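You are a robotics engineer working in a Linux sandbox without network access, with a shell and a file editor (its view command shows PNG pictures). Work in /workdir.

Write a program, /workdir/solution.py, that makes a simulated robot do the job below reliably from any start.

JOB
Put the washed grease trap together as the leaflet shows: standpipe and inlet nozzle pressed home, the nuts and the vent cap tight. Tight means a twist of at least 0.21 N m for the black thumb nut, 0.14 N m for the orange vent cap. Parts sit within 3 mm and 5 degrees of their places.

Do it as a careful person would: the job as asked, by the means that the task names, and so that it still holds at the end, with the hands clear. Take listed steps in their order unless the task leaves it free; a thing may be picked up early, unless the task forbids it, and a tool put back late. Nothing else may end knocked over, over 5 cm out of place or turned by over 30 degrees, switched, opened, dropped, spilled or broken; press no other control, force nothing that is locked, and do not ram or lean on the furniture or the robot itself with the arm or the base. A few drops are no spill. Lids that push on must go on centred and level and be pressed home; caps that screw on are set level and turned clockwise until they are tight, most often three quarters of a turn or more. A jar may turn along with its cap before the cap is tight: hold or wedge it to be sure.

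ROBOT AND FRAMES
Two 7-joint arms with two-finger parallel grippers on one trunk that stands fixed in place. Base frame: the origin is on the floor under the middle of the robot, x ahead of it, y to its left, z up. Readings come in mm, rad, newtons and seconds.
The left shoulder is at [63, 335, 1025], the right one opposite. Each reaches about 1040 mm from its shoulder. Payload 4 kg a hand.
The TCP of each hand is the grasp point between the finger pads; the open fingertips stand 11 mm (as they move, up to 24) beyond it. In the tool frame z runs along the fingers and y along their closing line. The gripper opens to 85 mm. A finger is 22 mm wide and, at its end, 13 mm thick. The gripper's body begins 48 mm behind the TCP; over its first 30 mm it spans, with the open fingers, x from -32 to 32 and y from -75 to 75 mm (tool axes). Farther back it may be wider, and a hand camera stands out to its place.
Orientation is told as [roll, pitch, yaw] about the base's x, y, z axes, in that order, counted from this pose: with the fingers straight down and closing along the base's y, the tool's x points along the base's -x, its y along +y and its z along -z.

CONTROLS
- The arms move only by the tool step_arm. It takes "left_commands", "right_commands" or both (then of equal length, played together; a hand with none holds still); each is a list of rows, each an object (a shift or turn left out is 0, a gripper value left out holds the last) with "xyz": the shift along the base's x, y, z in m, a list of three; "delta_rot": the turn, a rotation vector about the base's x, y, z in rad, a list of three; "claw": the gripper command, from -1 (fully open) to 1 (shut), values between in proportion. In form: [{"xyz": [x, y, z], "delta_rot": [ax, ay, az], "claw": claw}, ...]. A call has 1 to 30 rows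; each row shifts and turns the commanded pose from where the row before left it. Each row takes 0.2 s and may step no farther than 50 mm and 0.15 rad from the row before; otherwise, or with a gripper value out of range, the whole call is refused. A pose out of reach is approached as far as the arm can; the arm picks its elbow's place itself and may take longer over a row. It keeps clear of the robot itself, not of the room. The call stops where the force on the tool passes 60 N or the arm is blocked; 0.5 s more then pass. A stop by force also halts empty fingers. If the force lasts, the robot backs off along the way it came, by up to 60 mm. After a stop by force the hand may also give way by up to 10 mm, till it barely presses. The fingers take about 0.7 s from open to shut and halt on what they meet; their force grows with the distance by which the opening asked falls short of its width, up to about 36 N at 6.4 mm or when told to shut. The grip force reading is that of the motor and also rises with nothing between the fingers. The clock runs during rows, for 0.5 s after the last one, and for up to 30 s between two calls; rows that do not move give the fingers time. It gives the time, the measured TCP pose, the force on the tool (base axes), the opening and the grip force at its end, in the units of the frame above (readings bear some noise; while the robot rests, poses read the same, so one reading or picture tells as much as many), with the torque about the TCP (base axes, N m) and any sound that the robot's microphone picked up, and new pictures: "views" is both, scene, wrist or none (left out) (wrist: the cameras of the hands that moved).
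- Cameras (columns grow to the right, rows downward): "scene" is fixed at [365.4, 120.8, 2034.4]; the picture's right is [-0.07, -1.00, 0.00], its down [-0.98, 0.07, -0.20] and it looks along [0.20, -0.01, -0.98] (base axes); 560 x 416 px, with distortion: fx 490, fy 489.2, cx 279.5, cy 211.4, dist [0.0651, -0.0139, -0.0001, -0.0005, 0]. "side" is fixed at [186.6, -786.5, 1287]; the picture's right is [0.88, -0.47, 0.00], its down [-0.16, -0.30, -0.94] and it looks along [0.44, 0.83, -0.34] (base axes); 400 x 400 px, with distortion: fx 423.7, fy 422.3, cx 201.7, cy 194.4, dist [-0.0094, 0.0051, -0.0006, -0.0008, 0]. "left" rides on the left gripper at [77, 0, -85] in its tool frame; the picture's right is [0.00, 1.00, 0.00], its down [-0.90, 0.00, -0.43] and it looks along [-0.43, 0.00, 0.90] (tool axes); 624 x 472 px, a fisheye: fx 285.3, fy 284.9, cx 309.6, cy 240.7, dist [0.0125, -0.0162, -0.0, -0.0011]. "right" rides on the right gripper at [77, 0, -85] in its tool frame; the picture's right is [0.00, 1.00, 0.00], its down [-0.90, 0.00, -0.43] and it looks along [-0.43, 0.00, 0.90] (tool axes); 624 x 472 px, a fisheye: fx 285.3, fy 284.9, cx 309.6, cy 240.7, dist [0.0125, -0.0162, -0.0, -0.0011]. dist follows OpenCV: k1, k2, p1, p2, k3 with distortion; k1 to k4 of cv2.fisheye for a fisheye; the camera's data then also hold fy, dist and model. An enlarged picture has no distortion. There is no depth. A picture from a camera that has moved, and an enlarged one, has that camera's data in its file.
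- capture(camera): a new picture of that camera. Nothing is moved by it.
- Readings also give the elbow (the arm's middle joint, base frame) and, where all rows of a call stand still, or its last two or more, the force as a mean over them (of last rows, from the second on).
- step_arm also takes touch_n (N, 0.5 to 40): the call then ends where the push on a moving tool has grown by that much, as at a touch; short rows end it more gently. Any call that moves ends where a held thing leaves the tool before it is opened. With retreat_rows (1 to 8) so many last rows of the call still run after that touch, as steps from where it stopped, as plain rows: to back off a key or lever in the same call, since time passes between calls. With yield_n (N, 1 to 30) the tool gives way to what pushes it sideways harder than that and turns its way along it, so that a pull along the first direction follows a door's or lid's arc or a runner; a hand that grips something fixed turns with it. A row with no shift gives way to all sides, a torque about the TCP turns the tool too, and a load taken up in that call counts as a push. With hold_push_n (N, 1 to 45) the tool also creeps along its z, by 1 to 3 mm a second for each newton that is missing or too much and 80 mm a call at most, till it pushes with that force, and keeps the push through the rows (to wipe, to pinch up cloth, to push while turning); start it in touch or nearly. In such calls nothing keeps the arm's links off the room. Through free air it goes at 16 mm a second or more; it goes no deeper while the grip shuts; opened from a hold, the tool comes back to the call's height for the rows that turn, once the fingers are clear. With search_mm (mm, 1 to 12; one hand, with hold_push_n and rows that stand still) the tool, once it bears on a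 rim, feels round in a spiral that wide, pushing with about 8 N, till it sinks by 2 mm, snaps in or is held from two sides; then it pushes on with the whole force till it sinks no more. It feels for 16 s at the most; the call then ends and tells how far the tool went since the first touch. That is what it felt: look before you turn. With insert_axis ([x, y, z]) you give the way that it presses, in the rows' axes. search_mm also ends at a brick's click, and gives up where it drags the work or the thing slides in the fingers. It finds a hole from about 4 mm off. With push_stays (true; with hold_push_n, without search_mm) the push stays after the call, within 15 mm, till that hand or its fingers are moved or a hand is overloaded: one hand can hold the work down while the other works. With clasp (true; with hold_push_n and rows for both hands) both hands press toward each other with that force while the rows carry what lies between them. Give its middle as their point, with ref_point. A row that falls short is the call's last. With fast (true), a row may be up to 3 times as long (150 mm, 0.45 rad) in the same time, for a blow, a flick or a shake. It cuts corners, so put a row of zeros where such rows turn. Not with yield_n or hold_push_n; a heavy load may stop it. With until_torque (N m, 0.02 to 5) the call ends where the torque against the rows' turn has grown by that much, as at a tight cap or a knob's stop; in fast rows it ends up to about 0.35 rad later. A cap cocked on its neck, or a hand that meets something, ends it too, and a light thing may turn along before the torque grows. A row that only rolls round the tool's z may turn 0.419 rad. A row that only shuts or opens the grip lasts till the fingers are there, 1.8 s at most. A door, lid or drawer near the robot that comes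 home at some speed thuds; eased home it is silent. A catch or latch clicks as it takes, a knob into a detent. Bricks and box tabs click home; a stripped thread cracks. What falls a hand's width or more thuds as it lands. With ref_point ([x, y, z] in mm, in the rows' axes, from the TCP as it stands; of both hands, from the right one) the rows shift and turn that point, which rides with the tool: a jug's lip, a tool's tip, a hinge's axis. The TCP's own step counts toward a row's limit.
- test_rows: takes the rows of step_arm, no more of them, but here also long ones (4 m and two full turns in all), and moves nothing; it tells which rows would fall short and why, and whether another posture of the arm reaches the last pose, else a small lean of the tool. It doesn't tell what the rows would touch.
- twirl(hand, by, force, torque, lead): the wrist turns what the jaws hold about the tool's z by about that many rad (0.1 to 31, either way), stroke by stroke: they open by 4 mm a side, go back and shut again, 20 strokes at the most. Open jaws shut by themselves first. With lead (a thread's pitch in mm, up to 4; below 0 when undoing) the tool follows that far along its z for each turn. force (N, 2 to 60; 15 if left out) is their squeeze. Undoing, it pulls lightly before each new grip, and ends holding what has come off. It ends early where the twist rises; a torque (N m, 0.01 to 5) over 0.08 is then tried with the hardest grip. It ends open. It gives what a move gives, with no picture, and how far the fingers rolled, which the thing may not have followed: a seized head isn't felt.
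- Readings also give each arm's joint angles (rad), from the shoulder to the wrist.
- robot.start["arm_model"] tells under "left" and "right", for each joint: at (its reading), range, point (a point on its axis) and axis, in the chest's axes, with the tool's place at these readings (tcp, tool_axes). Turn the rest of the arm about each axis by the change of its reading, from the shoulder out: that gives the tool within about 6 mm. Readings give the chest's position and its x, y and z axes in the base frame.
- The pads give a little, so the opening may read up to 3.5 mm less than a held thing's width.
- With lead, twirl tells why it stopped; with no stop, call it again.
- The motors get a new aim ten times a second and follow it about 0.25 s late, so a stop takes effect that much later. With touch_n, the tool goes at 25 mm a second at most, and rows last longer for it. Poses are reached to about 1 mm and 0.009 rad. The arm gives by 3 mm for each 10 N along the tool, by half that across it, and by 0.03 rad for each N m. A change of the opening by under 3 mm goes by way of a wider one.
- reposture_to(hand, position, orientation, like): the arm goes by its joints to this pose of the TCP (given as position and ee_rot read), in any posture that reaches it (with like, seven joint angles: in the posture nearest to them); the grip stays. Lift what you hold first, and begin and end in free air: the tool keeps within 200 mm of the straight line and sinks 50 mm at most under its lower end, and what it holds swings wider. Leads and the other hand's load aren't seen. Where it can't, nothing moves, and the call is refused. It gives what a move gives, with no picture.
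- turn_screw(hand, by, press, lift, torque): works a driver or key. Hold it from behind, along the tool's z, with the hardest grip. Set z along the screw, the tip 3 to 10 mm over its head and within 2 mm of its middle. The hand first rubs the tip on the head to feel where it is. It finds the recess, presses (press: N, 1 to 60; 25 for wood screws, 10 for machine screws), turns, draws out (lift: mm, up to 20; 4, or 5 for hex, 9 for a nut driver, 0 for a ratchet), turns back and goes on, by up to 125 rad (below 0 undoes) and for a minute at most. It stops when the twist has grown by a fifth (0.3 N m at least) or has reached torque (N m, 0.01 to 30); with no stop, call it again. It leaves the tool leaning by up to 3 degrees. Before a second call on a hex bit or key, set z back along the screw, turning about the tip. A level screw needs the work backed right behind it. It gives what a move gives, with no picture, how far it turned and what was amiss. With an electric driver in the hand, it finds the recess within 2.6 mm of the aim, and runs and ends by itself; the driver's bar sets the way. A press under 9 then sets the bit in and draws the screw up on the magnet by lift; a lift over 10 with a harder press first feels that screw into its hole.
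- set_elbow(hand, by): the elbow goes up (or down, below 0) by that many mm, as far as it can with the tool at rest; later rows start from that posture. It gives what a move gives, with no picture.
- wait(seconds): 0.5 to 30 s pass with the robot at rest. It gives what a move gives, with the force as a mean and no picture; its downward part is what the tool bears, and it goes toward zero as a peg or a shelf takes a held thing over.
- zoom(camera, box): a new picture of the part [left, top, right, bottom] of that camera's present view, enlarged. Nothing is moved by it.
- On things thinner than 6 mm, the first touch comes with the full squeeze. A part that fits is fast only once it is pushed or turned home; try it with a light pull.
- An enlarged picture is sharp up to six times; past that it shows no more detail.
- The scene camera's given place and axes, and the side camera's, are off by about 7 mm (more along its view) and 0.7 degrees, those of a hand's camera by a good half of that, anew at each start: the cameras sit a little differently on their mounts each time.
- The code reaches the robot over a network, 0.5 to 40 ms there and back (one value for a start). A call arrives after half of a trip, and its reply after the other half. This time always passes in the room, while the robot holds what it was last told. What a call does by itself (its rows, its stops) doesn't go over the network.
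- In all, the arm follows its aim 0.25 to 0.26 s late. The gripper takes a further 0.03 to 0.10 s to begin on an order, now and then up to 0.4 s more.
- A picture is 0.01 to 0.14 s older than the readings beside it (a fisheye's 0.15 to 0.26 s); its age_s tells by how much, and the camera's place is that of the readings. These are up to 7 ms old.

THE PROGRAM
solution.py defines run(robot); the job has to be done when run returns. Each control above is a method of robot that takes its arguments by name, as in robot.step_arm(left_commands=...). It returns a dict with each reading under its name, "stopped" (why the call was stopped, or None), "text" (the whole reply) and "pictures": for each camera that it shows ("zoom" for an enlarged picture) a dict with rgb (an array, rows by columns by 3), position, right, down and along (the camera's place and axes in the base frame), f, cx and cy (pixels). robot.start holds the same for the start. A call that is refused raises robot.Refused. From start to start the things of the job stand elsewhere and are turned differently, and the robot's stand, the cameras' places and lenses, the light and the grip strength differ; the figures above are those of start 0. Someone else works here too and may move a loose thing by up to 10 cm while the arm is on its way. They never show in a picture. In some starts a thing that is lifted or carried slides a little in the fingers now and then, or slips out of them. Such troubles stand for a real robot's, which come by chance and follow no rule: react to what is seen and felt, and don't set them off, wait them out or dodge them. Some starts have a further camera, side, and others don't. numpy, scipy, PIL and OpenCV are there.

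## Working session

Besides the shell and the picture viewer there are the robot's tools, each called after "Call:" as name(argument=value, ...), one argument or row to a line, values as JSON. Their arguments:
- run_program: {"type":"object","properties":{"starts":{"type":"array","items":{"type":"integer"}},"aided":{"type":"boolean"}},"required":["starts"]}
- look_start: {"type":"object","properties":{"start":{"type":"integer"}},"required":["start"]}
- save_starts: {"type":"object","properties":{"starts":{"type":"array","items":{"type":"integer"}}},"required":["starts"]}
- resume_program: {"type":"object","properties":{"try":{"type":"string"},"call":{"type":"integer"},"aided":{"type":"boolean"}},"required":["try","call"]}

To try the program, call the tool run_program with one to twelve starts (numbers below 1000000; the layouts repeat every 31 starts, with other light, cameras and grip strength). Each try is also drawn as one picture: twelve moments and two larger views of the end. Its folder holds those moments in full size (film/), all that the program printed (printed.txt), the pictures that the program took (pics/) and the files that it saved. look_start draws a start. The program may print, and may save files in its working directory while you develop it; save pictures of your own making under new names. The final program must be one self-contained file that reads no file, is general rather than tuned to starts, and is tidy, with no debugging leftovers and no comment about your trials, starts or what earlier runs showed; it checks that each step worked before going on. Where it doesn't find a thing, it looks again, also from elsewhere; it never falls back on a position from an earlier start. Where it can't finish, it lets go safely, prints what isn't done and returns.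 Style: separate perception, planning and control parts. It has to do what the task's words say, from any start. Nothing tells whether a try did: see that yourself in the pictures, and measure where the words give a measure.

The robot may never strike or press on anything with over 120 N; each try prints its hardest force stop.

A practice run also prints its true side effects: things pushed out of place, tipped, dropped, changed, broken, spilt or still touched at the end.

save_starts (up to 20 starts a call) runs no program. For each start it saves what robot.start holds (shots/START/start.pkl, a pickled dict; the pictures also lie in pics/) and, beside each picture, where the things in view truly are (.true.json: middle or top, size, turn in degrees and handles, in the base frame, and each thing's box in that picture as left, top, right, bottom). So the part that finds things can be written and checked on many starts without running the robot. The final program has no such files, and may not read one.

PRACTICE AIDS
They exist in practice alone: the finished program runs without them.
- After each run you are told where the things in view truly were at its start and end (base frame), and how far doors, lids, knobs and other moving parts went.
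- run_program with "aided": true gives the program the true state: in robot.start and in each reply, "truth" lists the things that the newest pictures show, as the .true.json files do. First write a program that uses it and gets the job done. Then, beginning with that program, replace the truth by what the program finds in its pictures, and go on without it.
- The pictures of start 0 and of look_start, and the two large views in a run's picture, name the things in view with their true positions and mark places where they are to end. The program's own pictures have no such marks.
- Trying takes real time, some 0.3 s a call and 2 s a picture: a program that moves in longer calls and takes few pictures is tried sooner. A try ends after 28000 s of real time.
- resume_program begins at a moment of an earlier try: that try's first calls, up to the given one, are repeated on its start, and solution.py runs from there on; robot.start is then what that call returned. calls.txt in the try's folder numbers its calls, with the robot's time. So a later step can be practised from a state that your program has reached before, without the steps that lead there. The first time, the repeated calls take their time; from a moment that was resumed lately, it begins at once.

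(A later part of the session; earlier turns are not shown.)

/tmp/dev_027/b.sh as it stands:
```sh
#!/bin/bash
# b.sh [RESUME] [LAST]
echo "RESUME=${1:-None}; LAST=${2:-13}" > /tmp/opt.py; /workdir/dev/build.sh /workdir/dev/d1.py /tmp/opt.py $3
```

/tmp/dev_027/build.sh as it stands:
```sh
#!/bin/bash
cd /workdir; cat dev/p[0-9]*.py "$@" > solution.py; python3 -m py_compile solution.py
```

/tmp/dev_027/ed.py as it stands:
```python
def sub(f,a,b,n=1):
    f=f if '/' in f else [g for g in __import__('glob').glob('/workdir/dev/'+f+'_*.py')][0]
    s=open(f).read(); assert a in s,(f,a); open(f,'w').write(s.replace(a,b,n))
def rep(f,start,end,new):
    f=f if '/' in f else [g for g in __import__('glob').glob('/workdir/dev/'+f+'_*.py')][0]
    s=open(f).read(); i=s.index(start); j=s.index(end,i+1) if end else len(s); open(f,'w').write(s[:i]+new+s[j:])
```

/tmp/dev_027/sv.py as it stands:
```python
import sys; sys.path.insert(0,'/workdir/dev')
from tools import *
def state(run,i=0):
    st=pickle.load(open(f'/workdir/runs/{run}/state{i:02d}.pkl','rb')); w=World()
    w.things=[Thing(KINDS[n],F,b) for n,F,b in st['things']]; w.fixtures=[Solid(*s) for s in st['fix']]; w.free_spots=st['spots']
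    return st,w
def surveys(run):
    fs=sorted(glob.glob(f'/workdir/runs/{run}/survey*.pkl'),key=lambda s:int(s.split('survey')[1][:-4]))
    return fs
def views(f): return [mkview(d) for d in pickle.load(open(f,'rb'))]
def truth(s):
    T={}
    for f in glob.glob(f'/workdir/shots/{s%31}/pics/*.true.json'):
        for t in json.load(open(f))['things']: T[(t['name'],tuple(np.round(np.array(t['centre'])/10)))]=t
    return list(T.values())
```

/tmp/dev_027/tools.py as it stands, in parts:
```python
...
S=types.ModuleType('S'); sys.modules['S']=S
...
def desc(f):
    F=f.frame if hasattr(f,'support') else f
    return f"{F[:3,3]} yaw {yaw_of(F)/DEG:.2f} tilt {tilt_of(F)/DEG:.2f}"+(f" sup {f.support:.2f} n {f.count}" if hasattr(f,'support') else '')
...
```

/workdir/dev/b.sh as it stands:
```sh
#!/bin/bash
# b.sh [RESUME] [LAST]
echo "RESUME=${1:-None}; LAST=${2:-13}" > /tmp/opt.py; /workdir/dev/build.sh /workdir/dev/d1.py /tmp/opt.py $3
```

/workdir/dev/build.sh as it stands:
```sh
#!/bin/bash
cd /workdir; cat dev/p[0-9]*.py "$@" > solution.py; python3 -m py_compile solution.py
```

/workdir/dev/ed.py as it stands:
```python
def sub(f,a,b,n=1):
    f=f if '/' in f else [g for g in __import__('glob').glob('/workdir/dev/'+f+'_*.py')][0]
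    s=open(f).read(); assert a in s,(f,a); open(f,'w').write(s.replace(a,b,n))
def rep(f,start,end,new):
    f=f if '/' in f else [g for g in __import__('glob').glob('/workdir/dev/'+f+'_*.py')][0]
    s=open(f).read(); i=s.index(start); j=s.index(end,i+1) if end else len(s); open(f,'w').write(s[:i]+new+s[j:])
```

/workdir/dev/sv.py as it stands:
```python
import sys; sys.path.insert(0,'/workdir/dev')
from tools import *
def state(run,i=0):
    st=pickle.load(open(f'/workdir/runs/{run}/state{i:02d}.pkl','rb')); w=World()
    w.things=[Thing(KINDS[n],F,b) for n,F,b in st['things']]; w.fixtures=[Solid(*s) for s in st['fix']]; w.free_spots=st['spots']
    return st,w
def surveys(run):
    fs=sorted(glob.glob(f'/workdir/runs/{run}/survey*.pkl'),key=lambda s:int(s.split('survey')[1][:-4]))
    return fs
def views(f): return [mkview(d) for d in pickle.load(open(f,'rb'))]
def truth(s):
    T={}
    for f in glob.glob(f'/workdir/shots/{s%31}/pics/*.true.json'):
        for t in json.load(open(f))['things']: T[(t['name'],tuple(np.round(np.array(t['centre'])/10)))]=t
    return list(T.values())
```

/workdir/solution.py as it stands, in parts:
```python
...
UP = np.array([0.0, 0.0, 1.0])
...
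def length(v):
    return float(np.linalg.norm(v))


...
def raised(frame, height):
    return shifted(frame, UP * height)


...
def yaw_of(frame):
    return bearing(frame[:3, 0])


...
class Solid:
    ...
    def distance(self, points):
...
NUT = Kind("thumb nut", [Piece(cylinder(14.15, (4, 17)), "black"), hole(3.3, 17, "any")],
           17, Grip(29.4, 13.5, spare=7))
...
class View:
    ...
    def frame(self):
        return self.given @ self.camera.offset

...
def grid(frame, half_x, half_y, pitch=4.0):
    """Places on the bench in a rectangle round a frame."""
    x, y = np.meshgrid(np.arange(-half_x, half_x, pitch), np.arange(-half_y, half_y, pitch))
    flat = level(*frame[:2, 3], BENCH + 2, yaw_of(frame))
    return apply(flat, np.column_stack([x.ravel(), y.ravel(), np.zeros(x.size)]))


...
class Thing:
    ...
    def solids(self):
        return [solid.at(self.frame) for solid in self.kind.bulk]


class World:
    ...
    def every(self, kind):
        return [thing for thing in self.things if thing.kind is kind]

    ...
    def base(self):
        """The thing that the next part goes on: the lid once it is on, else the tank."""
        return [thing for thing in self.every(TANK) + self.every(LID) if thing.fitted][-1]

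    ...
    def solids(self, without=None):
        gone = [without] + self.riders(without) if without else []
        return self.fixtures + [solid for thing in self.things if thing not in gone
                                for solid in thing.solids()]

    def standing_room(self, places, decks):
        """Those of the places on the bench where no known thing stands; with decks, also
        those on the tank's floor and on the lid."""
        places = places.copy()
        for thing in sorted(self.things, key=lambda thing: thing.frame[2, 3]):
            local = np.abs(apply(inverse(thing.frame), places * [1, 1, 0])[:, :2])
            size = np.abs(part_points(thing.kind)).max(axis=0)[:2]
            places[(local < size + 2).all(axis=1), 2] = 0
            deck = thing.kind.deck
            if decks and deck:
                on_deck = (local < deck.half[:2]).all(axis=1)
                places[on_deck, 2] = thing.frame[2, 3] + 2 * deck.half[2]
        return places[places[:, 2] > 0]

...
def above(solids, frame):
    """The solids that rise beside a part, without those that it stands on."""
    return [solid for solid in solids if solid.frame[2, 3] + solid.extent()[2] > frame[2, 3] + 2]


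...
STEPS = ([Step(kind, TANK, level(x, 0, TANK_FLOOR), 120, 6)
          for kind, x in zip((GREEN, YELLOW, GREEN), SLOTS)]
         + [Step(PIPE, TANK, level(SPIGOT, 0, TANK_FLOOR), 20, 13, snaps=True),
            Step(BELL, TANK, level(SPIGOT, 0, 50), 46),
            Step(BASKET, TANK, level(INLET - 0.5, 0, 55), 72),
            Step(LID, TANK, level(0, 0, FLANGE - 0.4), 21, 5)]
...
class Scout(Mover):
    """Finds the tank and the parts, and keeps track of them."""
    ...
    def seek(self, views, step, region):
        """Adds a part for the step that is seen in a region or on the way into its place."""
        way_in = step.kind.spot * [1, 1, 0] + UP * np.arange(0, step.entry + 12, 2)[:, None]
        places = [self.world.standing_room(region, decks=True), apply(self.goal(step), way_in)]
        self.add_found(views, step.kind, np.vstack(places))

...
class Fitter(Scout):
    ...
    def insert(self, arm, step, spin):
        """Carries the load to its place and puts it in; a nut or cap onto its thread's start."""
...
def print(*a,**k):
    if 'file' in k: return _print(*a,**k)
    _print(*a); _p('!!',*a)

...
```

```bash
cd /workdir; sed -n 125,152p runs/024_start7/log.txt | cut -c1-210; grep -n "PLAN thumb" runs/024_start7/log.txt runs/025_start7/log.txt | cut -c1-200
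```

```text
772/1439 c504 PLAN thumb nut (584.5,234.3,843.5) y0.0 t0.0 -> (704.2,-172.3,970.0) y-88.8 t0.0 right head 45 lean 20 cant 0 end 16 m35
785/1448 c509  fit60 reach_round thumb nut (583.8,233.7,843.6) y0.0 t0.0 s0.95 n61 d[-0.7 -0.6  0.2] | err [-0.2 -0.3  0.1] t0
790/1452 c513  fit61 reach_round thumb nut (583.8,233.7,844.3) y0.0 t0.0 s0.93 n122 d[0.1 0.1 0.7] | err [-0.2 -0.3  0.8] t0
790/1452 c513  fit62 reach_round thumb nut (583.9,233.8,844.3) y0.0 t0.0 s0.95 n61 d[ 0.   0.1 -0. ] | err [-0.1 -0.2  0.8] t0
792/1454 c515   picked w 29.7 f 29.5
799/1465 c519  fit63 look_at_load thumb nut (705.2,-171.2,1013.3) y-28.3 t0.4 s0.84 n61 d[0.6 0.4 1.6] | err [ 0.2 -0.2  1.8] t0
809/1483 c525  fit64 track_base lid (618.1,-68.1,964.8) y-89.0 t0.0 s0.77 n431 d[-0.1 -0.2  0. ] | err [ 0.1 -0.1  0.3] y0.0 t0
811/1489 c528  fit65 look_at_load thumb nut (704.7,-171.7,990.7) y-28.3 t1.8 s0.84 n61 d[0.8 0.4 0.4] | err [0.5 0.2 1.2] t0
820/1502 c538   lower gap 0.6 xy [-0.3  0. ] F [-1.1, -0.4, 4.1]
823/1505 c540 STROKE right lean 10 94..-66
833/1516 c545  fit66 reach_round thumb nut (704.8,-172.3,978.0) y-29.0 t0.0 s0.93 n61 d[1.  0.1 1.4] | err [ 0.8 -0.3  2.5] t0
837/1521 c549  fit67 reach_round thumb nut (704.8,-172.3,977.8) y-29.0 t0.0 s0.89 n122 d[-0.   0.  -0.3] | err [ 0.8 -0.3  2.3] t0
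837/1522 c549  fit68 reach_round thumb nut (704.9,-172.3,977.6) y-29.0 t0.0 s0.87 n61 d[ 0.1 -0.  -0.2] | err [ 0.9 -0.3  2.1] t0
997/1814 c606    # step_arm ['until_torque'] stopped in row 12 (right hand): the torque grew by the amount asked
1007/1843 c610    # step_arm ['until_torque'] stopped in row 13 (right hand): the torque grew by the amount asked
1011/1850 c614    # step_arm ['until_torque'] stopped in row 3 (right hand): the torque grew by the amount asked
1025/1864 c625  fit69 check thumb nut (703.8,-172.4,969.7) y0.0 t0.0 s0.86 n183 d[-1.  -0.1 -0.3] | err [-0.2 -0.4  0.2] t0
1025/1864 c625 ===== STEP 9 thumb nut at call 625
1025/1865 c625 PLAN thumb nut (507.6,384.1,843.3) y0.0 t0.0 -> (700.1,37.5,970.0) y-88.9 t0.0 left head 90 lean 15 cant 0 end -29 m21
1042/1883 c631  fit70 reach_round thumb nut (506.9,383.5,843.2) y0.0 t0.0 s0.81 n57 d[-0.7 -0.7 -0.2] | err [-0.1 -0.5 -0.3] t0
1047/1890 c635  fit71 reach_round thumb nut (507.1,383.4,842.6) y0.0 t0.0 s0.83 n114 d[ 0.2 -0.1 -0.6] | err [ 0.1 -0.6 -0.9] t0
1047/1890 c635  fit72 reach_round thumb nut (507.4,383.5,842.8) y0.0 t0.0 s0.90 n58 d[0.2 0.1 0.2] | err [ 0.4 -0.5 -0.7] t0
1054/1901 c638   picked w 31.5 f 29.3
1064/1914 c643    @ TRUTH moved orange vent cap [568. 367. 853.] -> [595. 375. 853.] tilt 180
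1064/1914 c643    @ TRUTH moved blue draining tray [652. 265. 846.] -> [645. 273. 846.] tilt 0
1064/1915 c643  fit73 look_at_load thumb nut (700.9,36.9,1011.3) y-118.8 t1.8 s0.85 n61 d[ 0.1 -0.3 -2.4] | err [ 0.1  0.8 -0.2] t12
1074/1933 c649  fit74 track_base lid (618.2,-67.4,964.8) y-88.8 t0.0 s0.81 n433 d[0.1 0.6 0. ] | err [0.2 0.6 0.3] y0.2 t0
1076/1937 c652  fit75 look_at_load thumb nut (701.5,36.5,992.3) y-118.8 t1.3 s0.85 n61 d[ 0.9 -0.2  1.3] | err [0.4 0.6 0.8] t12
runs/024_start7/log.txt:106:591/1193 c405 PLAN thumb nut (473.4,227.0,838.7) y0.0 t0.0 -> (532.0,34.5,970.0) y-88.8 t0.0 left head 0 lean 10 cant 0 end -29 m24
runs/024_start7/log.txt:125:772/1439 c504 PLAN thumb nut (584.5,234.3,843.5) y0.0 t0.0 -> (704.2,-172.3,970.0) y-88.8 t0.0 right head 45 lean 20 cant 0 end 16 m35
runs/024_start7/log.txt:143:1025/1865 c625 PLAN thumb nut (507.6,384.1,843.3) y0.0 t0.0 -> (700.1,37.5,970.0) y-88.9 t0.0 left head 90 lean 15 cant 0 end -29 m21
runs/024_start7/log.txt:164:1288/2315 c751 PLAN thumb nut (537.0,482.8,837.0) y0.0 t0.0 -> (536.2,-175.5,970.0) y-88.9 t0.0 left head 45 lean 15 cant 0 end -44 m34
runs/025_start7/log.txt:116:628/1312 c437 PLAN thumb nut (473.8,227.0,839.5) y90.5 t0.0 -> (531.9,34.6,970.0) y-88.9 t0.0 left head 0 lean 5 cant 0 shy 0.0 end -29 m23
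runs/025_start7/log.txt:117:628/1317 c437 PLAN thumb nut (473.8,227.0,839.5) y90.5 t0.0 -> (531.9,34.6,970.0) y-88.9 t0.0 left head 0 lean 5 cant 0 shy 0.0 end -29 m23
runs/025_start7/log.txt:140:832/1661 c546 PLAN thumb nut (584.3,234.2,843.9) y90.5 t0.0 -> (703.8,-172.5,970.0) y-88.9 t0.0 right head 45 lean 20 cant 0 shy 0.0 end 16 m35
runs/025_start7/log.txt:141:832/1663 c546 PLAN thumb nut (584.3,234.2,843.9) y90.5 t0.0 -> (703.8,-172.5,970.0) y-88.9 t0.0 right head 45 lean 20 cant 0 shy 0.0 end 16 m35
runs/025_start7/log.txt:160:1092/2156 c665 PLAN thumb nut (507.4,384.2,844.2) y90.5 t0.0 -> (699.9,37.6,970.0) y-88.9 t0.0 left head 0 lean 15 cant 0 shy 7 end -29 m14
runs/025_start7/log.txt:161:1092/2159 c665 PLAN thumb nut (507.4,384.2,844.2) y90.5 t0.0 -> (699.9,37.6,970.0) y-88.9 t0.0 left head 0 lean 15 cant 0 shy 7 end -29 m14
runs/025_start7/log.txt:182:1372/2741 c797 PLAN thumb nut (537.1,482.2,839.8) y90.5 t0.0 -> (535.8,-175.6,970.0) y-88.9 t0.0 left head 45 lean 15 cant 0 shy 0.0 end -44 m34
```

```bash
cd /workdir; dev/b.sh None 13 dev/x8.py
```

```text
(no output)
```

Call:
run_program(
  starts=[16,109,36,49,45,38,62],
  aided=true,
)

```text
start 16: the program ran to its end; ended at 1902 s after 1097 calls; force stops 0; side effects: none; picture: runs/028_start16/film.png
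truly, at the start (base frame, mm): steel grease trap tank middle [644.0, 70.0, 912.0], turned -90.0 degrees; green baffle middle [632.0, -143.0, 901.0], turned -90.0 degrees; yellow baffle middle [632.0, -233.0, 901.0], turned -90.0 degrees; green baffle middle [632.0, -188.0, 901.0], turned -90.0 degrees; red siphon bell middle [656.0, -343.0, 870.0], turned 171.0 degrees; steel strainer basket middle [774.0, -272.0, 875.0], turned -161.0 degrees; grey trap lid middle [760.0, 415.0, 859.0], turned -90.0 degrees; white standpipe middle [778.0, -87.0, 884.0], turned -145.0 degrees; black thumb nut middle [628.0, 274.0, 852.0], turned -65.0 degrees; black thumb nut middle [676.0, 670.0, 848.0], turned -24.0 degrees; black thumb nut middle [628.0, 522.0, 852.0], turned 92.0 degrees; black thumb nut middle [574.0, 338.0, 852.0], turned -13.0 degrees; blue inlet nozzle middle [571.0, -362.0, 871.0], turned -175.0 degrees; orange vent cap middle [592.0, 655.0, 849.0], turned -137.0 degrees
truly, at the end (base frame, mm): steel grease trap tank middle [642.0, 70.0, 912.0], turned -90.0 degrees; green baffle middle [643.0, 104.0, 904.0], turned -91.0 degrees; yellow baffle middle [643.0, 66.0, 904.0], turned -90.0 degrees; green baffle middle [643.0, 28.0, 904.0], turned -90.0 degrees; steel strainer basket middle [642.0, 153.0, 926.0], turned -91.0 degrees; grey trap lid middle [642.0, 69.0, 980.0], turned -90.0 degrees; black thumb nut middle [559.0, 175.0, 978.0], turned 146.0 degrees; black thumb nut middle [557.0, -35.0, 978.0], turned -120.0 degrees; black thumb nut middle [727.0, 174.0, 978.0], turned 25.0 degrees; black thumb nut middle [725.0, -36.0, 978.0], turned -64.0 degrees; blue inlet nozzle middle [643.0, 152.0, 996.0], turned -146.0 degrees; orange vent cap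 middle [642.0, -19.0, 982.0], turned 165.0 degrees
the vent cap is not between the fingers; looking again

start 109: the program ran to its end; ended at 1766 s after 1026 calls; force stops 0; side effects: none; picture: runs/028_start109/film.png
truly, at the start (base frame, mm): steel grease trap tank middle [644.0, 70.0, 912.0], turned -90.0 degrees; green baffle middle [632.0, -143.0, 901.0], turned -90.0 degrees; yellow baffle middle [632.0, -233.0, 901.0], turned -90.0 degrees; green baffle middle [632.0, -188.0, 901.0], turned -90.0 degrees; red siphon bell middle [656.0, -343.0, 870.0], turned 171.0 degrees; steel strainer basket middle [774.0, -272.0, 875.0], turned -161.0 degrees; grey trap lid middle [760.0, 415.0, 859.0], turned -90.0 degrees; white standpipe middle [778.0, -87.0, 884.0], turned -145.0 degrees; black thumb nut middle [628.0, 274.0, 852.0], turned -65.0 degrees; black thumb nut middle [676.0, 670.0, 848.0], turned -24.0 degrees; black thumb nut middle [628.0, 522.0, 852.0], turned 92.0 degrees; black thumb nut middle [574.0, 338.0, 852.0], turned -13.0 degrees; blue inlet nozzle middle [571.0, -362.0, 871.0], turned -175.0 degrees; orange vent cap middle [592.0, 655.0, 849.0], turned -137.0 degrees
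truly, at the end (base frame, mm): steel grease trap tank middle [643.0, 70.0, 912.0], turned -90.0 degrees; green baffle middle [644.0, 104.0, 904.0], turned -90.0 degrees; yellow baffle middle [643.0, 66.0, 904.0], turned -90.0 degrees; green baffle middle [644.0, 27.0, 904.0], turned -90.0 degrees; red siphon bell middle [642.0, -17.0, 916.0], turned -100.0 degrees; steel strainer basket middle [644.0, 154.0, 926.0], turned -91.0 degrees; grey trap lid middle [642.0, 69.0, 980.0], turned -90.0 degrees; white standpipe middle [642.0, -18.0, 891.0], turned -55.0 degrees; black thumb nut middle [560.0, 175.0, 978.0], turned 143.0 degrees; black thumb nut middle [558.0, -35.0, 978.0], turned -120.0 degrees; black thumb nut middle [728.0, 174.0, 978.0], turned 18.0 degrees; black thumb nut middle [726.0, -36.0, 978.0], turned -70.0 degrees; blue inlet nozzle middle [643.0, 152.0, 996.0], turned -160.0 degrees; orange vent cap middle [642.0, -19.0, 982.0], turned 163.0 degrees

start 36: the program ran to its end; ended at 1736 s after 990 calls; force stops 0; side effects: none; picture: runs/028_start36/film.png
truly, at the start (base frame, mm): steel grease trap tank middle [611.0, 34.0, 912.0], turned -92.0 degrees; green baffle middle [582.0, -193.0, 901.0], turned -90.0 degrees; yellow baffle middle [582.0, -283.0, 901.0], turned -90.0 degrees; green baffle middle [582.0, -238.0, 901.0], turned -90.0 degrees; red siphon bell middle [539.0, -493.0, 866.0], turned -3.0 degrees; steel strainer basket middle [732.0, -250.0, 875.0], turned 0.0 degrees; grey trap lid middle [710.0, 365.0, 859.0], turned -90.0 degrees; white standpipe middle [831.0, -299.0, 884.0], turned 8.0 degrees; black thumb nut middle [516.0, 292.0, 852.0], turned 111.0 degrees; black thumb nut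 middle [474.0, 220.0, 848.0], turned 126.0 degrees; black thumb nut middle [516.0, 390.0, 852.0], turned -68.0 degrees; black thumb nut middle [615.0, 617.0, 848.0], turned 168.0 degrees; blue inlet nozzle middle [482.0, -401.0, 867.0], turned -33.0 degrees; orange vent cap middle [581.0, 412.0, 853.0], turned 64.0 degrees
truly, at the end (base frame, mm): steel grease trap tank middle [611.0, 34.0, 912.0], turned -92.0 degrees; green baffle middle [611.0, 67.0, 904.0], turned -92.0 degrees; yellow baffle middle [611.0, 29.0, 904.0], turned -92.0 degrees; green baffle middle [610.0, -8.0, 904.0], turned -92.0 degrees; red siphon bell middle [608.0, -54.0, 916.0], turned 100.0 degrees; steel strainer basket middle [614.0, 117.0, 926.0], turned -92.0 degrees; grey trap lid middle [611.0, 35.0, 980.0], turned -92.0 degrees; white standpipe middle [608.0, -54.0, 891.0], turned 96.0 degrees; black thumb nut middle [691.0, -74.0, 978.0], turned 103.0 degrees; black thumb nut middle [531.0, 142.0, 978.0], turned 68.0 degrees; black thumb nut middle [699.0, 135.0, 978.0], turned -125.0 degrees; black thumb nut middle [523.0, -68.0, 978.0], turned 53.0 degrees; blue inlet nozzle middle [614.0, 118.0, 996.0], turned -20.0 degrees; orange vent cap middle [608.0, -53.0, 982.0], turned 17.0 degrees

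start 49: the program ran to its end; ended at 1810 s after 1058 calls; force stops 0; side effects: none; picture: runs/028_start49/film.png
truly, at the start (base frame, mm): steel grease trap tank middle [576.0, 30.0, 912.0], turned -89.0 degrees; green baffle middle [582.0, -193.0, 901.0], turned -90.0 degrees; yellow baffle middle [582.0, -283.0, 901.0], turned -90.0 degrees; green baffle middle [582.0, -238.0, 901.0], turned -90.0 degrees; red siphon bell middle [647.0, -390.0, 870.0], turned 116.0 degrees; steel strainer basket middle [732.0, -250.0, 875.0], turned 0.0 degrees; grey trap lid middle [710.0, 365.0, 859.0], turned -90.0 degrees; white standpipe middle [867.0, -397.0, 884.0], turned 19.0 degrees; black thumb nut middle [508.0, 230.0, 852.0], turned -57.0 degrees; black thumb nut middle [581.0, 246.0, 852.0], turned 57.0 degrees; black thumb nut middle [472.0, 438.0, 848.0], turned 114.0 degrees; black thumb nut middle [560.0, 427.0, 852.0], turned 39.0 degrees; blue inlet nozzle middle [516.0, -354.0, 871.0], turned -22.0 degrees; orange vent cap middle [562.0, 364.0, 853.0], turned -140.0 degrees; grey draining tray middle [642.0, -295.0, 857.0], turned -90.0 degrees
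truly, at the end (base frame, mm): steel grease trap tank middle [576.0, 30.0, 912.0], turned -89.0 degrees; green baffle middle [576.0, 64.0, 904.0], turned -89.0 degrees; yellow baffle middle [576.0, 26.0, 904.0], turned -89.0 degrees; green baffle middle [577.0, -12.0, 904.0], turned -89.0 degrees; steel strainer basket middle [574.0, 112.0, 926.0], turned -90.0 degrees; grey trap lid middle [577.0, 30.0, 980.0], turned -89.0 degrees; white standpipe middle [578.0, -58.0, 891.0], turned -70.0 degrees; black thumb nut middle [490.0, 133.0, 978.0], turned -82.0 degrees; black thumb nut middle [662.0, -74.0, 978.0], turned 55.0 degrees; black thumb nut middle [494.0, -77.0, 978.0], turned 23.0 degrees; black thumb nut middle [658.0, 136.0, 978.0], turned -12.0 degrees; blue inlet nozzle middle [576.0, 113.0, 996.0], turned 37.0 degrees; orange vent cap middle [578.0, -58.0, 982.0], turned 175.0 degrees
the strainer basket slipped out of the fingers; looking again
the thumb nut or something beside it was touched too early; looking again

start 45: the program ran to its end; ended at 1633 s after 966 calls; force stops 0; side effects: none; picture: runs/028_start45/film.png
truly, at the start (base frame, mm): steel grease trap tank middle [415.0, 574.0, 912.0], turned -42.0 degrees; green baffle middle [548.0, 416.0, 901.0], turned -45.0 degrees; yellow baffle middle [612.0, 353.0, 901.0], turned -45.0 degrees; green baffle middle [580.0, 384.0, 901.0], turned -45.0 degrees; red siphon bell middle [658.0, 266.0, 870.0], turned 66.0 degrees; steel strainer basket middle [694.0, 482.0, 875.0], turned 45.0 degrees; grey trap lid middle [244.0, 902.0, 859.0], turned -45.0 degrees; white standpipe middle [823.0, 403.0, 888.0], turned 67.0 degrees; black thumb nut middle [112.0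, 803.0, 852.0], turned 130.0 degrees; black thumb nut middle [182.0, 630.0, 848.0], turned 177.0 degrees; black thumb nut middle [148.0, 753.0, 852.0], turned 22.0 degrees; black thumb nut middle [-54.0, 934.0, 848.0], turned -44.0 degrees; blue inlet nozzle middle [785.0, 355.0, 871.0], turned 76.0 degrees; orange vent cap middle [19.0, 967.0, 849.0], turned -38.0 degrees; blue draining tray middle [203.0, 861.0, 846.0], turned -45.0 degrees
truly, at the end (base frame, mm): steel grease trap tank middle [414.0, 573.0, 912.0], turned -42.0 degrees; green baffle middle [389.0, 597.0, 904.0], turned -43.0 degrees; yellow baffle middle [417.0, 572.0, 904.0], turned -42.0 degrees; green baffle middle [446.0, 545.0, 904.0], turned -42.0 degrees; red siphon bell middle [479.0, 514.0, 916.0], turned 39.0 degrees; steel strainer basket middle [352.0, 629.0, 926.0], turned 137.0 degrees; grey trap lid middle [413.0, 572.0, 980.0], turned -42.0 degrees; white standpipe middle [479.0, 514.0, 891.0], turned 25.0 degrees; black thumb nut middle [393.0, 706.0, 978.0], turned 52.0 degrees; black thumb nut middle [280.0, 582.0, 978.0], turned 144.0 degrees; black thumb nut middle [548.0, 564.0, 978.0], turned -53.0 degrees; black thumb nut middle [435.0, 440.0, 978.0], turned -166.0 degrees; blue inlet nozzle middle [352.0, 628.0, 996.0], turned 109.0 degrees; orange vent cap middle [478.0, 513.0, 982.0], turned -112.0 degrees

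start 38: the program ran to its end; ended at 1755 s after 997 calls; force stops 0; side effects: none; picture: runs/028_start38/film.png
truly, at the start (base frame, mm): steel grease trap tank middle [618.0, -69.0, 912.0], turned -89.0 degrees; green baffle middle [582.0, -293.0, 901.0], turned -90.0 degrees; yellow baffle middle [582.0, -383.0, 901.0], turned -90.0 degrees; green baffle middle [582.0, -338.0, 901.0], turned -90.0 degrees; red siphon bell middle [622.0, -460.0, 870.0], turned -90.0 degrees; steel strainer basket middle [732.0, -350.0, 875.0], turned 0.0 degrees; grey trap lid middle [710.0, 265.0, 859.0], turned -90.0 degrees; white standpipe middle [731.0, -458.0, 888.0], turned -58.0 degrees; black thumb nut middle [507.0, 384.0, 852.0], turned -162.0 degrees; black thumb nut middle [584.0, 234.0, 852.0], turned -6.0 degrees; black thumb nut middle [474.0, 227.0, 848.0], turned -78.0 degrees; black thumb nut middle [537.0, 482.0, 848.0], turned -133.0 degrees; blue inlet nozzle middle [609.0, -572.0, 867.0], turned 102.0 degrees; orange vent cap middle [568.0, 367.0, 853.0], turned 92.0 degrees; blue draining tray middle [652.0, 265.0, 846.0], turned -90.0 degrees
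truly, at the end (base frame, mm): steel grease trap tank middle [618.0, -69.0, 912.0], turned -89.0 degrees; green baffle middle [616.0, -35.0, 904.0], turned -89.0 degrees; yellow baffle middle [619.0, -72.0, 904.0], turned -89.0 degrees; green baffle middle [620.0, -111.0, 904.0], turned -89.0 degrees; red siphon bell middle [619.0, -158.0, 916.0], turned 16.0 degrees; steel strainer basket middle [617.0, 15.0, 926.0], turned 91.0 degrees; grey trap lid middle [619.0, -69.0, 980.0], turned -89.0 degrees; white standpipe middle [620.0, -157.0, 891.0], turned 78.0 degrees; black thumb nut middle [700.0, 38.0, 978.0], turned 129.0 degrees; black thumb nut middle [704.0, -172.0, 978.0], turned -68.0 degrees; black thumb nut middle [532.0, 35.0, 978.0], turned -145.0 degrees; black thumb nut middle [536.0, -175.0, 978.0], turned 101.0 degrees; blue inlet nozzle middle [618.0, 14.0, 996.0], turned 162.0 degrees; orange vent cap middle [621.0, -157.0, 982.0], turned 78.0 degrees

start 62: the program ran to its end; ended at 1901 s after 1064 calls; force stops 0; side effects: none; picture: runs/028_start62/film.png
truly, at the start (base frame, mm): steel grease trap tank middle [670.0, 80.0, 912.0], turned 83.0 degrees; green baffle middle [632.0, -143.0, 901.0], turned -90.0 degrees; yellow baffle middle [632.0, -233.0, 901.0], turned -90.0 degrees; green baffle middle [632.0, -188.0, 901.0], turned -90.0 degrees; red siphon bell middle [619.0, -279.0, 870.0], turned 112.0 degrees; steel strainer basket middle [760.0, -188.0, 875.0], turned 7.0 degrees; grey trap lid middle [760.0, 415.0, 859.0], turned -90.0 degrees; white standpipe middle [752.0, -325.0, 888.0], turned -90.0 degrees; black thumb nut middle [602.0, 408.0, 852.0], turned 175.0 degrees; black thumb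 nut middle [577.0, 283.0, 852.0], turned 79.0 degrees; black thumb nut middle [607.0, 619.0, 848.0], turned -52.0 degrees; black thumb nut middle [660.0, 623.0, 848.0], turned -170.0 degrees; blue inlet nozzle middle [624.0, -397.0, 867.0], turned 77.0 degrees; orange vent cap middle [523.0, 512.0, 849.0], turned 178.0 degrees
truly, at the end (base frame, mm): steel grease trap tank middle [669.0, 80.0, 912.0], turned 82.0 degrees; green baffle middle [664.0, 47.0, 904.0], turned -97.0 degrees; yellow baffle middle [669.0, 85.0, 904.0], turned -98.0 degrees; green baffle middle [675.0, 122.0, 904.0], turned -98.0 degrees; steel strainer basket middle [658.0, -3.0, 926.0], turned -98.0 degrees; grey trap lid middle [669.0, 79.0, 980.0], turned 83.0 degrees; black thumb nut middle [600.0, 195.0, 978.0], turned 112.0 degrees; black thumb nut middle [738.0, -35.0, 978.0], turned 64.0 degrees; black thumb nut middle [572.0, -13.0, 978.0], turned -175.0 degrees; black thumb nut middle [766.0, 173.0, 978.0], turned 102.0 degrees; blue inlet nozzle middle [658.0, -3.0, 996.0], turned 100.0 degrees; orange vent cap middle [681.0, 166.0, 982.0], turned 156.0 degrees
```

```bash
cd /workdir; grep -B12 -A14 '!!' runs/028_start49/log.txt | cut -c1-200; echo; grep -E "TRUTH" runs/028*/log.txt | cut -c1-170; grep -A14 "STEP 3" runs/028_start16/log.txt | cut -c1-200
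```

```text
525/1503 c337  fit35 look_at_load siphon bell (577.9,-61.0,940.9) y-178.7 t0.4 s0.89 n167 d[-0.1 -0.8 -1.5] | err [-0.2  0.1  0.9] t1
534/1519 c347   lower gap -2.6 xy [-0.7 -0.3] F [0.0, -0.9, 0.3]
538/1526 c348    # step_arm ['touch_n'] stopped in row 13 (right hand): touch
538/1526 c348   lower gap 2.2 xy [-0.6  1.4] F [0.8, 0.7, 0.8]
544/1539 c357  fit36 check siphon bell (577.6,-58.3,889.1) y-179.4 t0.0 s0.88 n244 d[ 0.3 -1.3 -3.1] | err [ 0.6 -0.3 -0.9] t0
544/1539 c357 ===== STEP 5 strainer basket at call 357
544/1540 c357 PLAN strainer basket (733.3,-249.2,843.0) y-0.6 t0.0 -> (574.9,113.3,895.0) y-89.0 t0.0 right head 89 lean 20 cant 0 shy 0.0 end 1 m29
550/1545 c361  fit37 reach_round strainer basket (732.0,-250.4,843.4) y-0.1 t0.0 s1.00 n128 d[-1.3 -1.2  0.4] | err [ 0.  -0.4 -0.1] y-0.1 t0
554/1551 c365  fit38 reach_round strainer basket (731.9,-250.2,844.2) y-0.0 t0.0 s1.00 n213 d[-0.1  0.1  0.8] | err [-0.1 -0.2  0.7] y-0.0 t0
554/1551 c365  fit39 reach_round strainer basket (731.7,-250.2,844.3) y-0.0 t0.0 s0.99 n85 d[-0.1  0.   0.1] | err [-0.3 -0.2  0.8] y-0.0 t0
557/1554 c368   picked w 10.2 f 28.7
560/1560 c370    # step_arm [] stopped in row 8 (right hand): the held thing left the tool
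561/1561 c371 !! the strainer basket slipped out of the fingers; looking again
574/1576 c376    @ TRUTH moved steel strainer basket [ 732. -250.  875.] -> [ 733. -242.  875.] tilt 0
585/1591 c383   SHORT right [ 0.   0.6 -0.5  1.3  0.7  1.1 -1.1] (671.2,-226.2,1020.4) y-25.9 t155.0
587/1604 c386  search strainer basket: ['(733.9,-241.2,843.7) y6.9 t0.0 s0.96 n457']
587/1605 c386 PLAN strainer basket (733.9,-241.2,843.7) y6.9 t0.0 -> (574.9,113.3,895.0) y-89.0 t0.0 right head 97 lean 20 cant 0 shy 0.0 end 1 m25
604/1621 c390  fit40 reach_round strainer basket (733.5,-242.0,843.2) y6.9 t0.0 s0.99 n109 d[-0.3 -0.8 -0.5] | err [ 0.5 -0.  -0.3] y-0.1 t0
609/1628 c394  fit41 reach_round strainer basket (733.3,-241.9,844.0) y7.0 t0.0 s0.98 n204 d[-0.2  0.1  0.8] | err [0.3 0.1 0.5] y-0.0 t0
609/1628 c394  fit42 reach_round strainer basket (733.2,-241.6,843.5) y6.9 t0.0 s0.96 n96 d[-0.1  0.3 -0.5] | err [0.2 0.4 0. ] y-0.1 t0
613/1632 c398   picked w 10.0 f 29.3
629/1664 c406  fit43 look_at_load strainer basket (574.7,116.0,1002.0) y-89.4 t0.3 s0.83 n167 d[ 0.1 -0.3 -0.1] | err [-0.5 -0.   0.5] y-0.4 t0
632/1672 c410  fit44 track_base tank (576.2,29.7,840.0) y-89.0 t0.0 s0.98 n252 d[-0.1  0.2  0. ] | err [ 0.2 -0.3 -0. ] y0.0 t0
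635/1682 c415  fit45 look_at_load strainer basket (574.6,114.3,973.6) y-89.4 t0.1 s0.95 n164 d[-0.2 -0.2  0.3] | err [-0.5  0.3  0.1] y-0.4 t0
640/1690 c419   lower gap -2.5 xy [-0.5 -0.3] F [0.1, 0.2, -2.3]
645/1699 c420   lower gap 0.4 xy [-0.6 -1. ] F [0.7, -0.6, 2.7]
652/1713 c429  fit46 check strainer basket (573.8,111.9,895.3) y-89.5 t0.0 s0.85 n345 d[-0.4 -0.4 -0.1] | err [-0.2 -0.1  0.8] y-0.5 t0
--
674/1740 c443   picked w 16.2 f 28.7
689/1763 c451  fit50 look_at_load lid (576.1,28.6,1000.8) y-89.7 t0.3 s0.81 n234 d[ 0.1  0.5 -0. ] | err [ 0.1  0.5 -0.7] y0.3 t0
692/1771 c455  fit51 track_base tank (575.3,29.5,840.0) y-88.8 t0.0 s1.00 n93 d[-1.  -0.2  0. ] | err [-0.7 -0.5 -0. ] y0.2 t0
695/1781 c460  fit52 look_at_load lid (575.7,29.0,990.4) y-89.2 t0.4 s0.80 n240 d[0.4 0.5 0.1] | err [-0.3 -0.1 -1.1] y-0.2 t0
702/1792 c465    # step_arm ['touch_n'] stopped in row 12 (left hand): touch
702/1792 c465   lower gap -0.6 xy [ 0.5 -0.2] F [-0.6, 1.2, -1.9]
708/1806 c474  fit53 check lid (576.6,29.9,964.0) y-89.4 t0.0 s0.91 n458 d[ 0.2  0.5 -0.2] | err [-0.4 -0.1 -1.5] y-0.4 t0
708/1806 c474 ===== STEP 7 thumb nut at call 474
708/1815 c474 PLAN thumb nut (508.0,229.9,844.0) y90.5 t0.0 -> (490.0,133.0,970.0) y-88.9 t0.0 left head 60 lean 0 cant 0 shy 7.0 end -29 m9
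708/1826 c474 PLAN thumb nut (508.0,229.9,844.0) y90.5 t0.0 -> (490.0,133.0,970.0) y-88.9 t0.0 left head 60 lean 0 cant 0 shy 7.0 end -29 m9
735/1853 c478  fit54 reach_round thumb nut (508.0,229.5,843.9) y90.5 t0.0 s0.85 n61 d[-0.1 -0.5 -0. ] | err [-0.  -0.5  0.4] t0
739/1857 c480    # step_arm ['touch_n'] stopped in row 6 (left hand): touch
739/1857 c480 !! the thumb nut or something beside it was touched too early; looking again
764/1908 c495  search thumb nut: ['(508.4,230.3,844.9) y90.5 t0.0 s0.87 n234', '(574.8,114.0,966.3) y90.5 t0.0 s0.78 n111']
764/1914 c495 PLAN thumb nut (508.4,230.3,844.9) y90.5 t0.0 -> (490.0,133.0,970.0) y-88.9 t0.0 left head -45 lean 15 cant 0 shy 7.0 end -29 m10
764/1921 c495 PLAN thumb nut (508.4,230.3,844.9) y90.5 t0.0 -> (490.0,133.0,970.0) y-88.9 t0.0 left head -45 lean 15 cant 0 shy 7.0 end -29 m10
790/1945 c499  fit55 reach_round thumb nut (507.6,229.9,845.1) y90.5 t0.0 s0.84 n61 d[-0.8 -0.4  0.1] | err [-0.4 -0.1  1.6] t0
795/1953 c503  fit56 reach_round thumb nut (507.9,229.8,845.6) y90.5 t0.0 s0.86 n122 d[ 0.3 -0.1  0.5] | err [-0.1 -0.2  2.1] t0
795/1953 c503  fit57 reach_round thumb nut (508.1,229.9,845.8) y90.5 t0.0 s0.92 n61 d[0.2 0.  0.2] | err [ 0.1 -0.1  2.3] t0
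799/1957 c507   picked w 29.2 f 29.1
804/1968 c511  fit58 look_at_load thumb nut (488.2,130.1,1009.1) y105.8 t0.8 s0.92 n61 d[ 0.   0.1 -1.3] | err [ 0.1  0.2 -0.4] t0
814/1987 c517  fit59 track_base lid (576.5,29.7,964.8) y-89.4 t0.0 s0.94 n347 d[-0.1 -0.2  0. ] | err [-0.5 -0.3 -0.7] y-0.4 t0
816/1993 c520  fit60 look_at_load thumb nut (488.5,131.2,987.9) y105.8 t1.2 s0.90 n61 d[ 0.1  0.1 -1. ] | err [-0.6  0.3  0.4] t0
822/2004 c525    # step_arm ['touch_n'] stopped in row 8 (left hand): touch
822/2004 c525   lower gap 1.0 xy [-0.2  0.3] F [1.0, 0.5, -0.3]
824/2008 c527 STROKE left lean 0 85..-135
835/2022 c532  fit61 reach_round thumb nut (489.9,132.9,976.3) y106.3 t0.0 s0.93 n61 d[ 0.2 -0.3 -0.8] | err [-0.1 -0.1  0.8] t0

runs/028_start109/log.txt:308/1012 c164    @ TRUTH moved green baffle [ 644.  104. 1030.] -> [645. 104. 904.] tilt 0
runs/028_start109/log.txt:434/1264 c262    @ TRUTH moved green baffle [ 644.   27. 1031.] -> [645.  28. 904.] tilt 0
runs/028_start16/log.txt:312/1040 c164    @ TRUTH moved green baffle [ 644.  104. 1029.] -> [645. 104. 904.] tilt 0
runs/028_start16/log.txt:1468/3368 c860    @ TRUTH moved grey trap lid [645.  69. 981.] -> [642.  69. 980.] tilt 0
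runs/028_start36/log.txt:303/1045 c163    @ TRUTH moved green baffle [ 612.   67. 1030.] -> [612.  67. 904.] tilt 0
runs/028_start36/log.txt:415/1261 c255    @ TRUTH moved green baffle [ 609.   -8. 1029.] -> [610.  -8. 904.] tilt 0
runs/028_start38/log.txt:406/1291 c246    @ TRUTH moved green baffle [ 620. -112. 1029.] -> [ 620. -111.  904.] tilt 0
runs/028_start49/log.txt:310/1089 c167    @ TRUTH moved green baffle [ 576.   63. 1032.] -> [576.  63. 904.] tilt 0
runs/028_start49/log.txt:574/1576 c376    @ TRUTH moved steel strainer basket [ 732. -250.  875.] -> [ 733. -242.  875.] tilt 0
runs/028_start62/log.txt:314/1052 c168    @ TRUTH moved green baffle [ 667.   45. 1029.] -> [666.  47. 904.] tilt 0
runs/028_start62/log.txt:451/1312 c263    @ TRUTH moved green baffle [ 676.  120. 1032.] -> [676. 122. 904.] tilt 0
runs/028_start62/log.txt:522/1427 c297    @ TRUTH moved white standpipe [602. 314. 923.] -> [603. 314. 888.] tilt 0
442/1291 c268 ===== STEP 3 standpipe at call 268
442/1295 c268 PLAN standpipe (777.4,-87.1,840.5) y90.2 t0.0 -> (643.6,-17.9,847.0) y-90.0 t0.0 right head 0 lean 15 cant 0 shy 7.5 end 90 m14
452/1307 c272  fit22 reach_round standpipe (777.1,-87.4,841.1) y90.2 t0.0 s0.86 n140 d[-0.3 -0.3  0.6] | err [-0.9 -0.4  1.1] t0
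457/1314 c276  fit23 reach_round standpipe (777.1,-87.3,840.2) y90.2 t0.0 s0.88 n280 d[-0.   0.2 -1. ] | err [-0.9 -0.3  0.2] t0
457/1314 c276  fit24 reach_round standpipe (777.3,-87.1,840.4) y90.2 t0.0 s0.91 n140 d[0.2 0.1 0.3] | err [-0.7 -0.1  0.4] t0
460/1318 c280   picked w 31.9 f 35.0
469/1338 c286  fit25 look_at_load standpipe (637.2,-20.1,1001.7) y179.7 t0.1 s0.86 n263 d[-0.4  0.2  0.1] | err [ 0.2  0.  -0.3] t0
472/1346 c290  fit26 track_base tank (643.6,70.1,840.0) y-90.0 t0.0 s0.96 n201 d[-0.1 -0.   0. ] | err [-0.4  0.1 -0. ] y-0.0 t0
476/1358 c295  fit27 look_at_load standpipe (642.9,-18.5,875.1) y179.7 t0.1 s0.87 n220 d[-0.5  0.8 -0.1] | err [-0.2 -0.5  0.1] t0
484/1369 c301    # step_arm ['touch_n'] heard: snap
484/1369 c301   lower gap -0.2 xy [ 0.6 -0.9] F [0.1, -1.1, 8.4]
491/1380 c310  fit28 check standpipe (643.8,-18.7,846.7) y179.7 t0.0 s0.89 n357 d[-0.5  0.2 -0.1] | err [-0.2 -0.7 -0.3] t0
491/1380 c310 ===== STEP 4 siphon bell at call 310
491/1389 c310 PLAN siphon bell (656.0,-343.0,843.6) y90.2 t0.0 -> (643.6,-17.9,890.0) y-90.0 t0.0 right head 0 lean 15 cant 0 shy 0.0 end 90 m35
504/1400 c314  fit29 reach_round siphon bell (655.6,-343.0,842.2) y90.2 t0.0 s1.00 n95 d[-0.5  0.1 -1.3] | err [-0.4  0.  -1.8] t0
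```

```bash
cd /workdir; python3 - <<'E'
import sys; sys.path.insert(0,'dev')
from ed import *
sub('p5','''                on_deck = (local < deck.half[:2]).all(axis=1)
                places[on_deck, 2] = thing.frame[2, 3] + 2 * deck.half[2]
''','''                top = raised(thing.frame, 2 * deck.half[2])
                probes = places * [1, 1, 0] + UP * (top[2, 3] + 5)
                room = np.min([solid.distance(probes) for solid in above(thing.solids(), top)], 0)
                places[(local < deck.half[:2]).all(axis=1) & (room > 10), 2] = top[2, 3]
''')
sub('p5','''        those on the tank's floor and on the lid."""''','''        the free ones on the tank's floor and on the lid."""''')
E
cat > /tmp/t.py <<'E'
import sys; sys.path.insert(0,'/workdir/dev')
from sv import *
import S,types
run='028_start49'
st,w=state(run,7)
f=Scout(types.SimpleNamespace(start=st['start'])); f.reaches={h:f.arms[h].reach for h in st['reaches']}; f.world=w
w.along=yaw_of(w.base().frame)
y=min(w.every(NUT),key=lambda t:length(t.frame[:2,3]-[508,230])); w.things.remove(y)
V=views(f'/workdir/runs/{run}/survey495.pkl')
se=S.search
def s2(*a,**k):
    r=se(*a,**k); print([desc(x) for x in r]); return r
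S.search=s2
f.seek(V,STEPS[7],grid(y.frame,220,220))
P=w.standing_room(grid(y.frame,220,220),True); print(np.unique(P[:,2].round(),return_counts=True))
st,w=state(run,3); P=w.standing_room(grid(y.frame,420,420),True); print(np.unique(P[:,2].round(),return_counts=True))
E
python3 /tmp/t.py; dev/build.sh; awk 'length>100' solution.py; wc solution.py; grep -n -i -E "start [0-9]|trial|debug|todo|pickle|open\(|truth" solution.py
```

```text
['[560.83 426.52 844.7 ] yaw -89.43 tilt 0.00 sup 0.98 n 168', '[508.28 230.25 845.28] yaw -89.43 tilt 0.00 sup 0.87 n 234']
(array([842., 971.]), array([9706, 1729]))
(array([842., 847., 849.]), array([36324,  1441,  3117]))
 1997 10175 86963 solution.py
```

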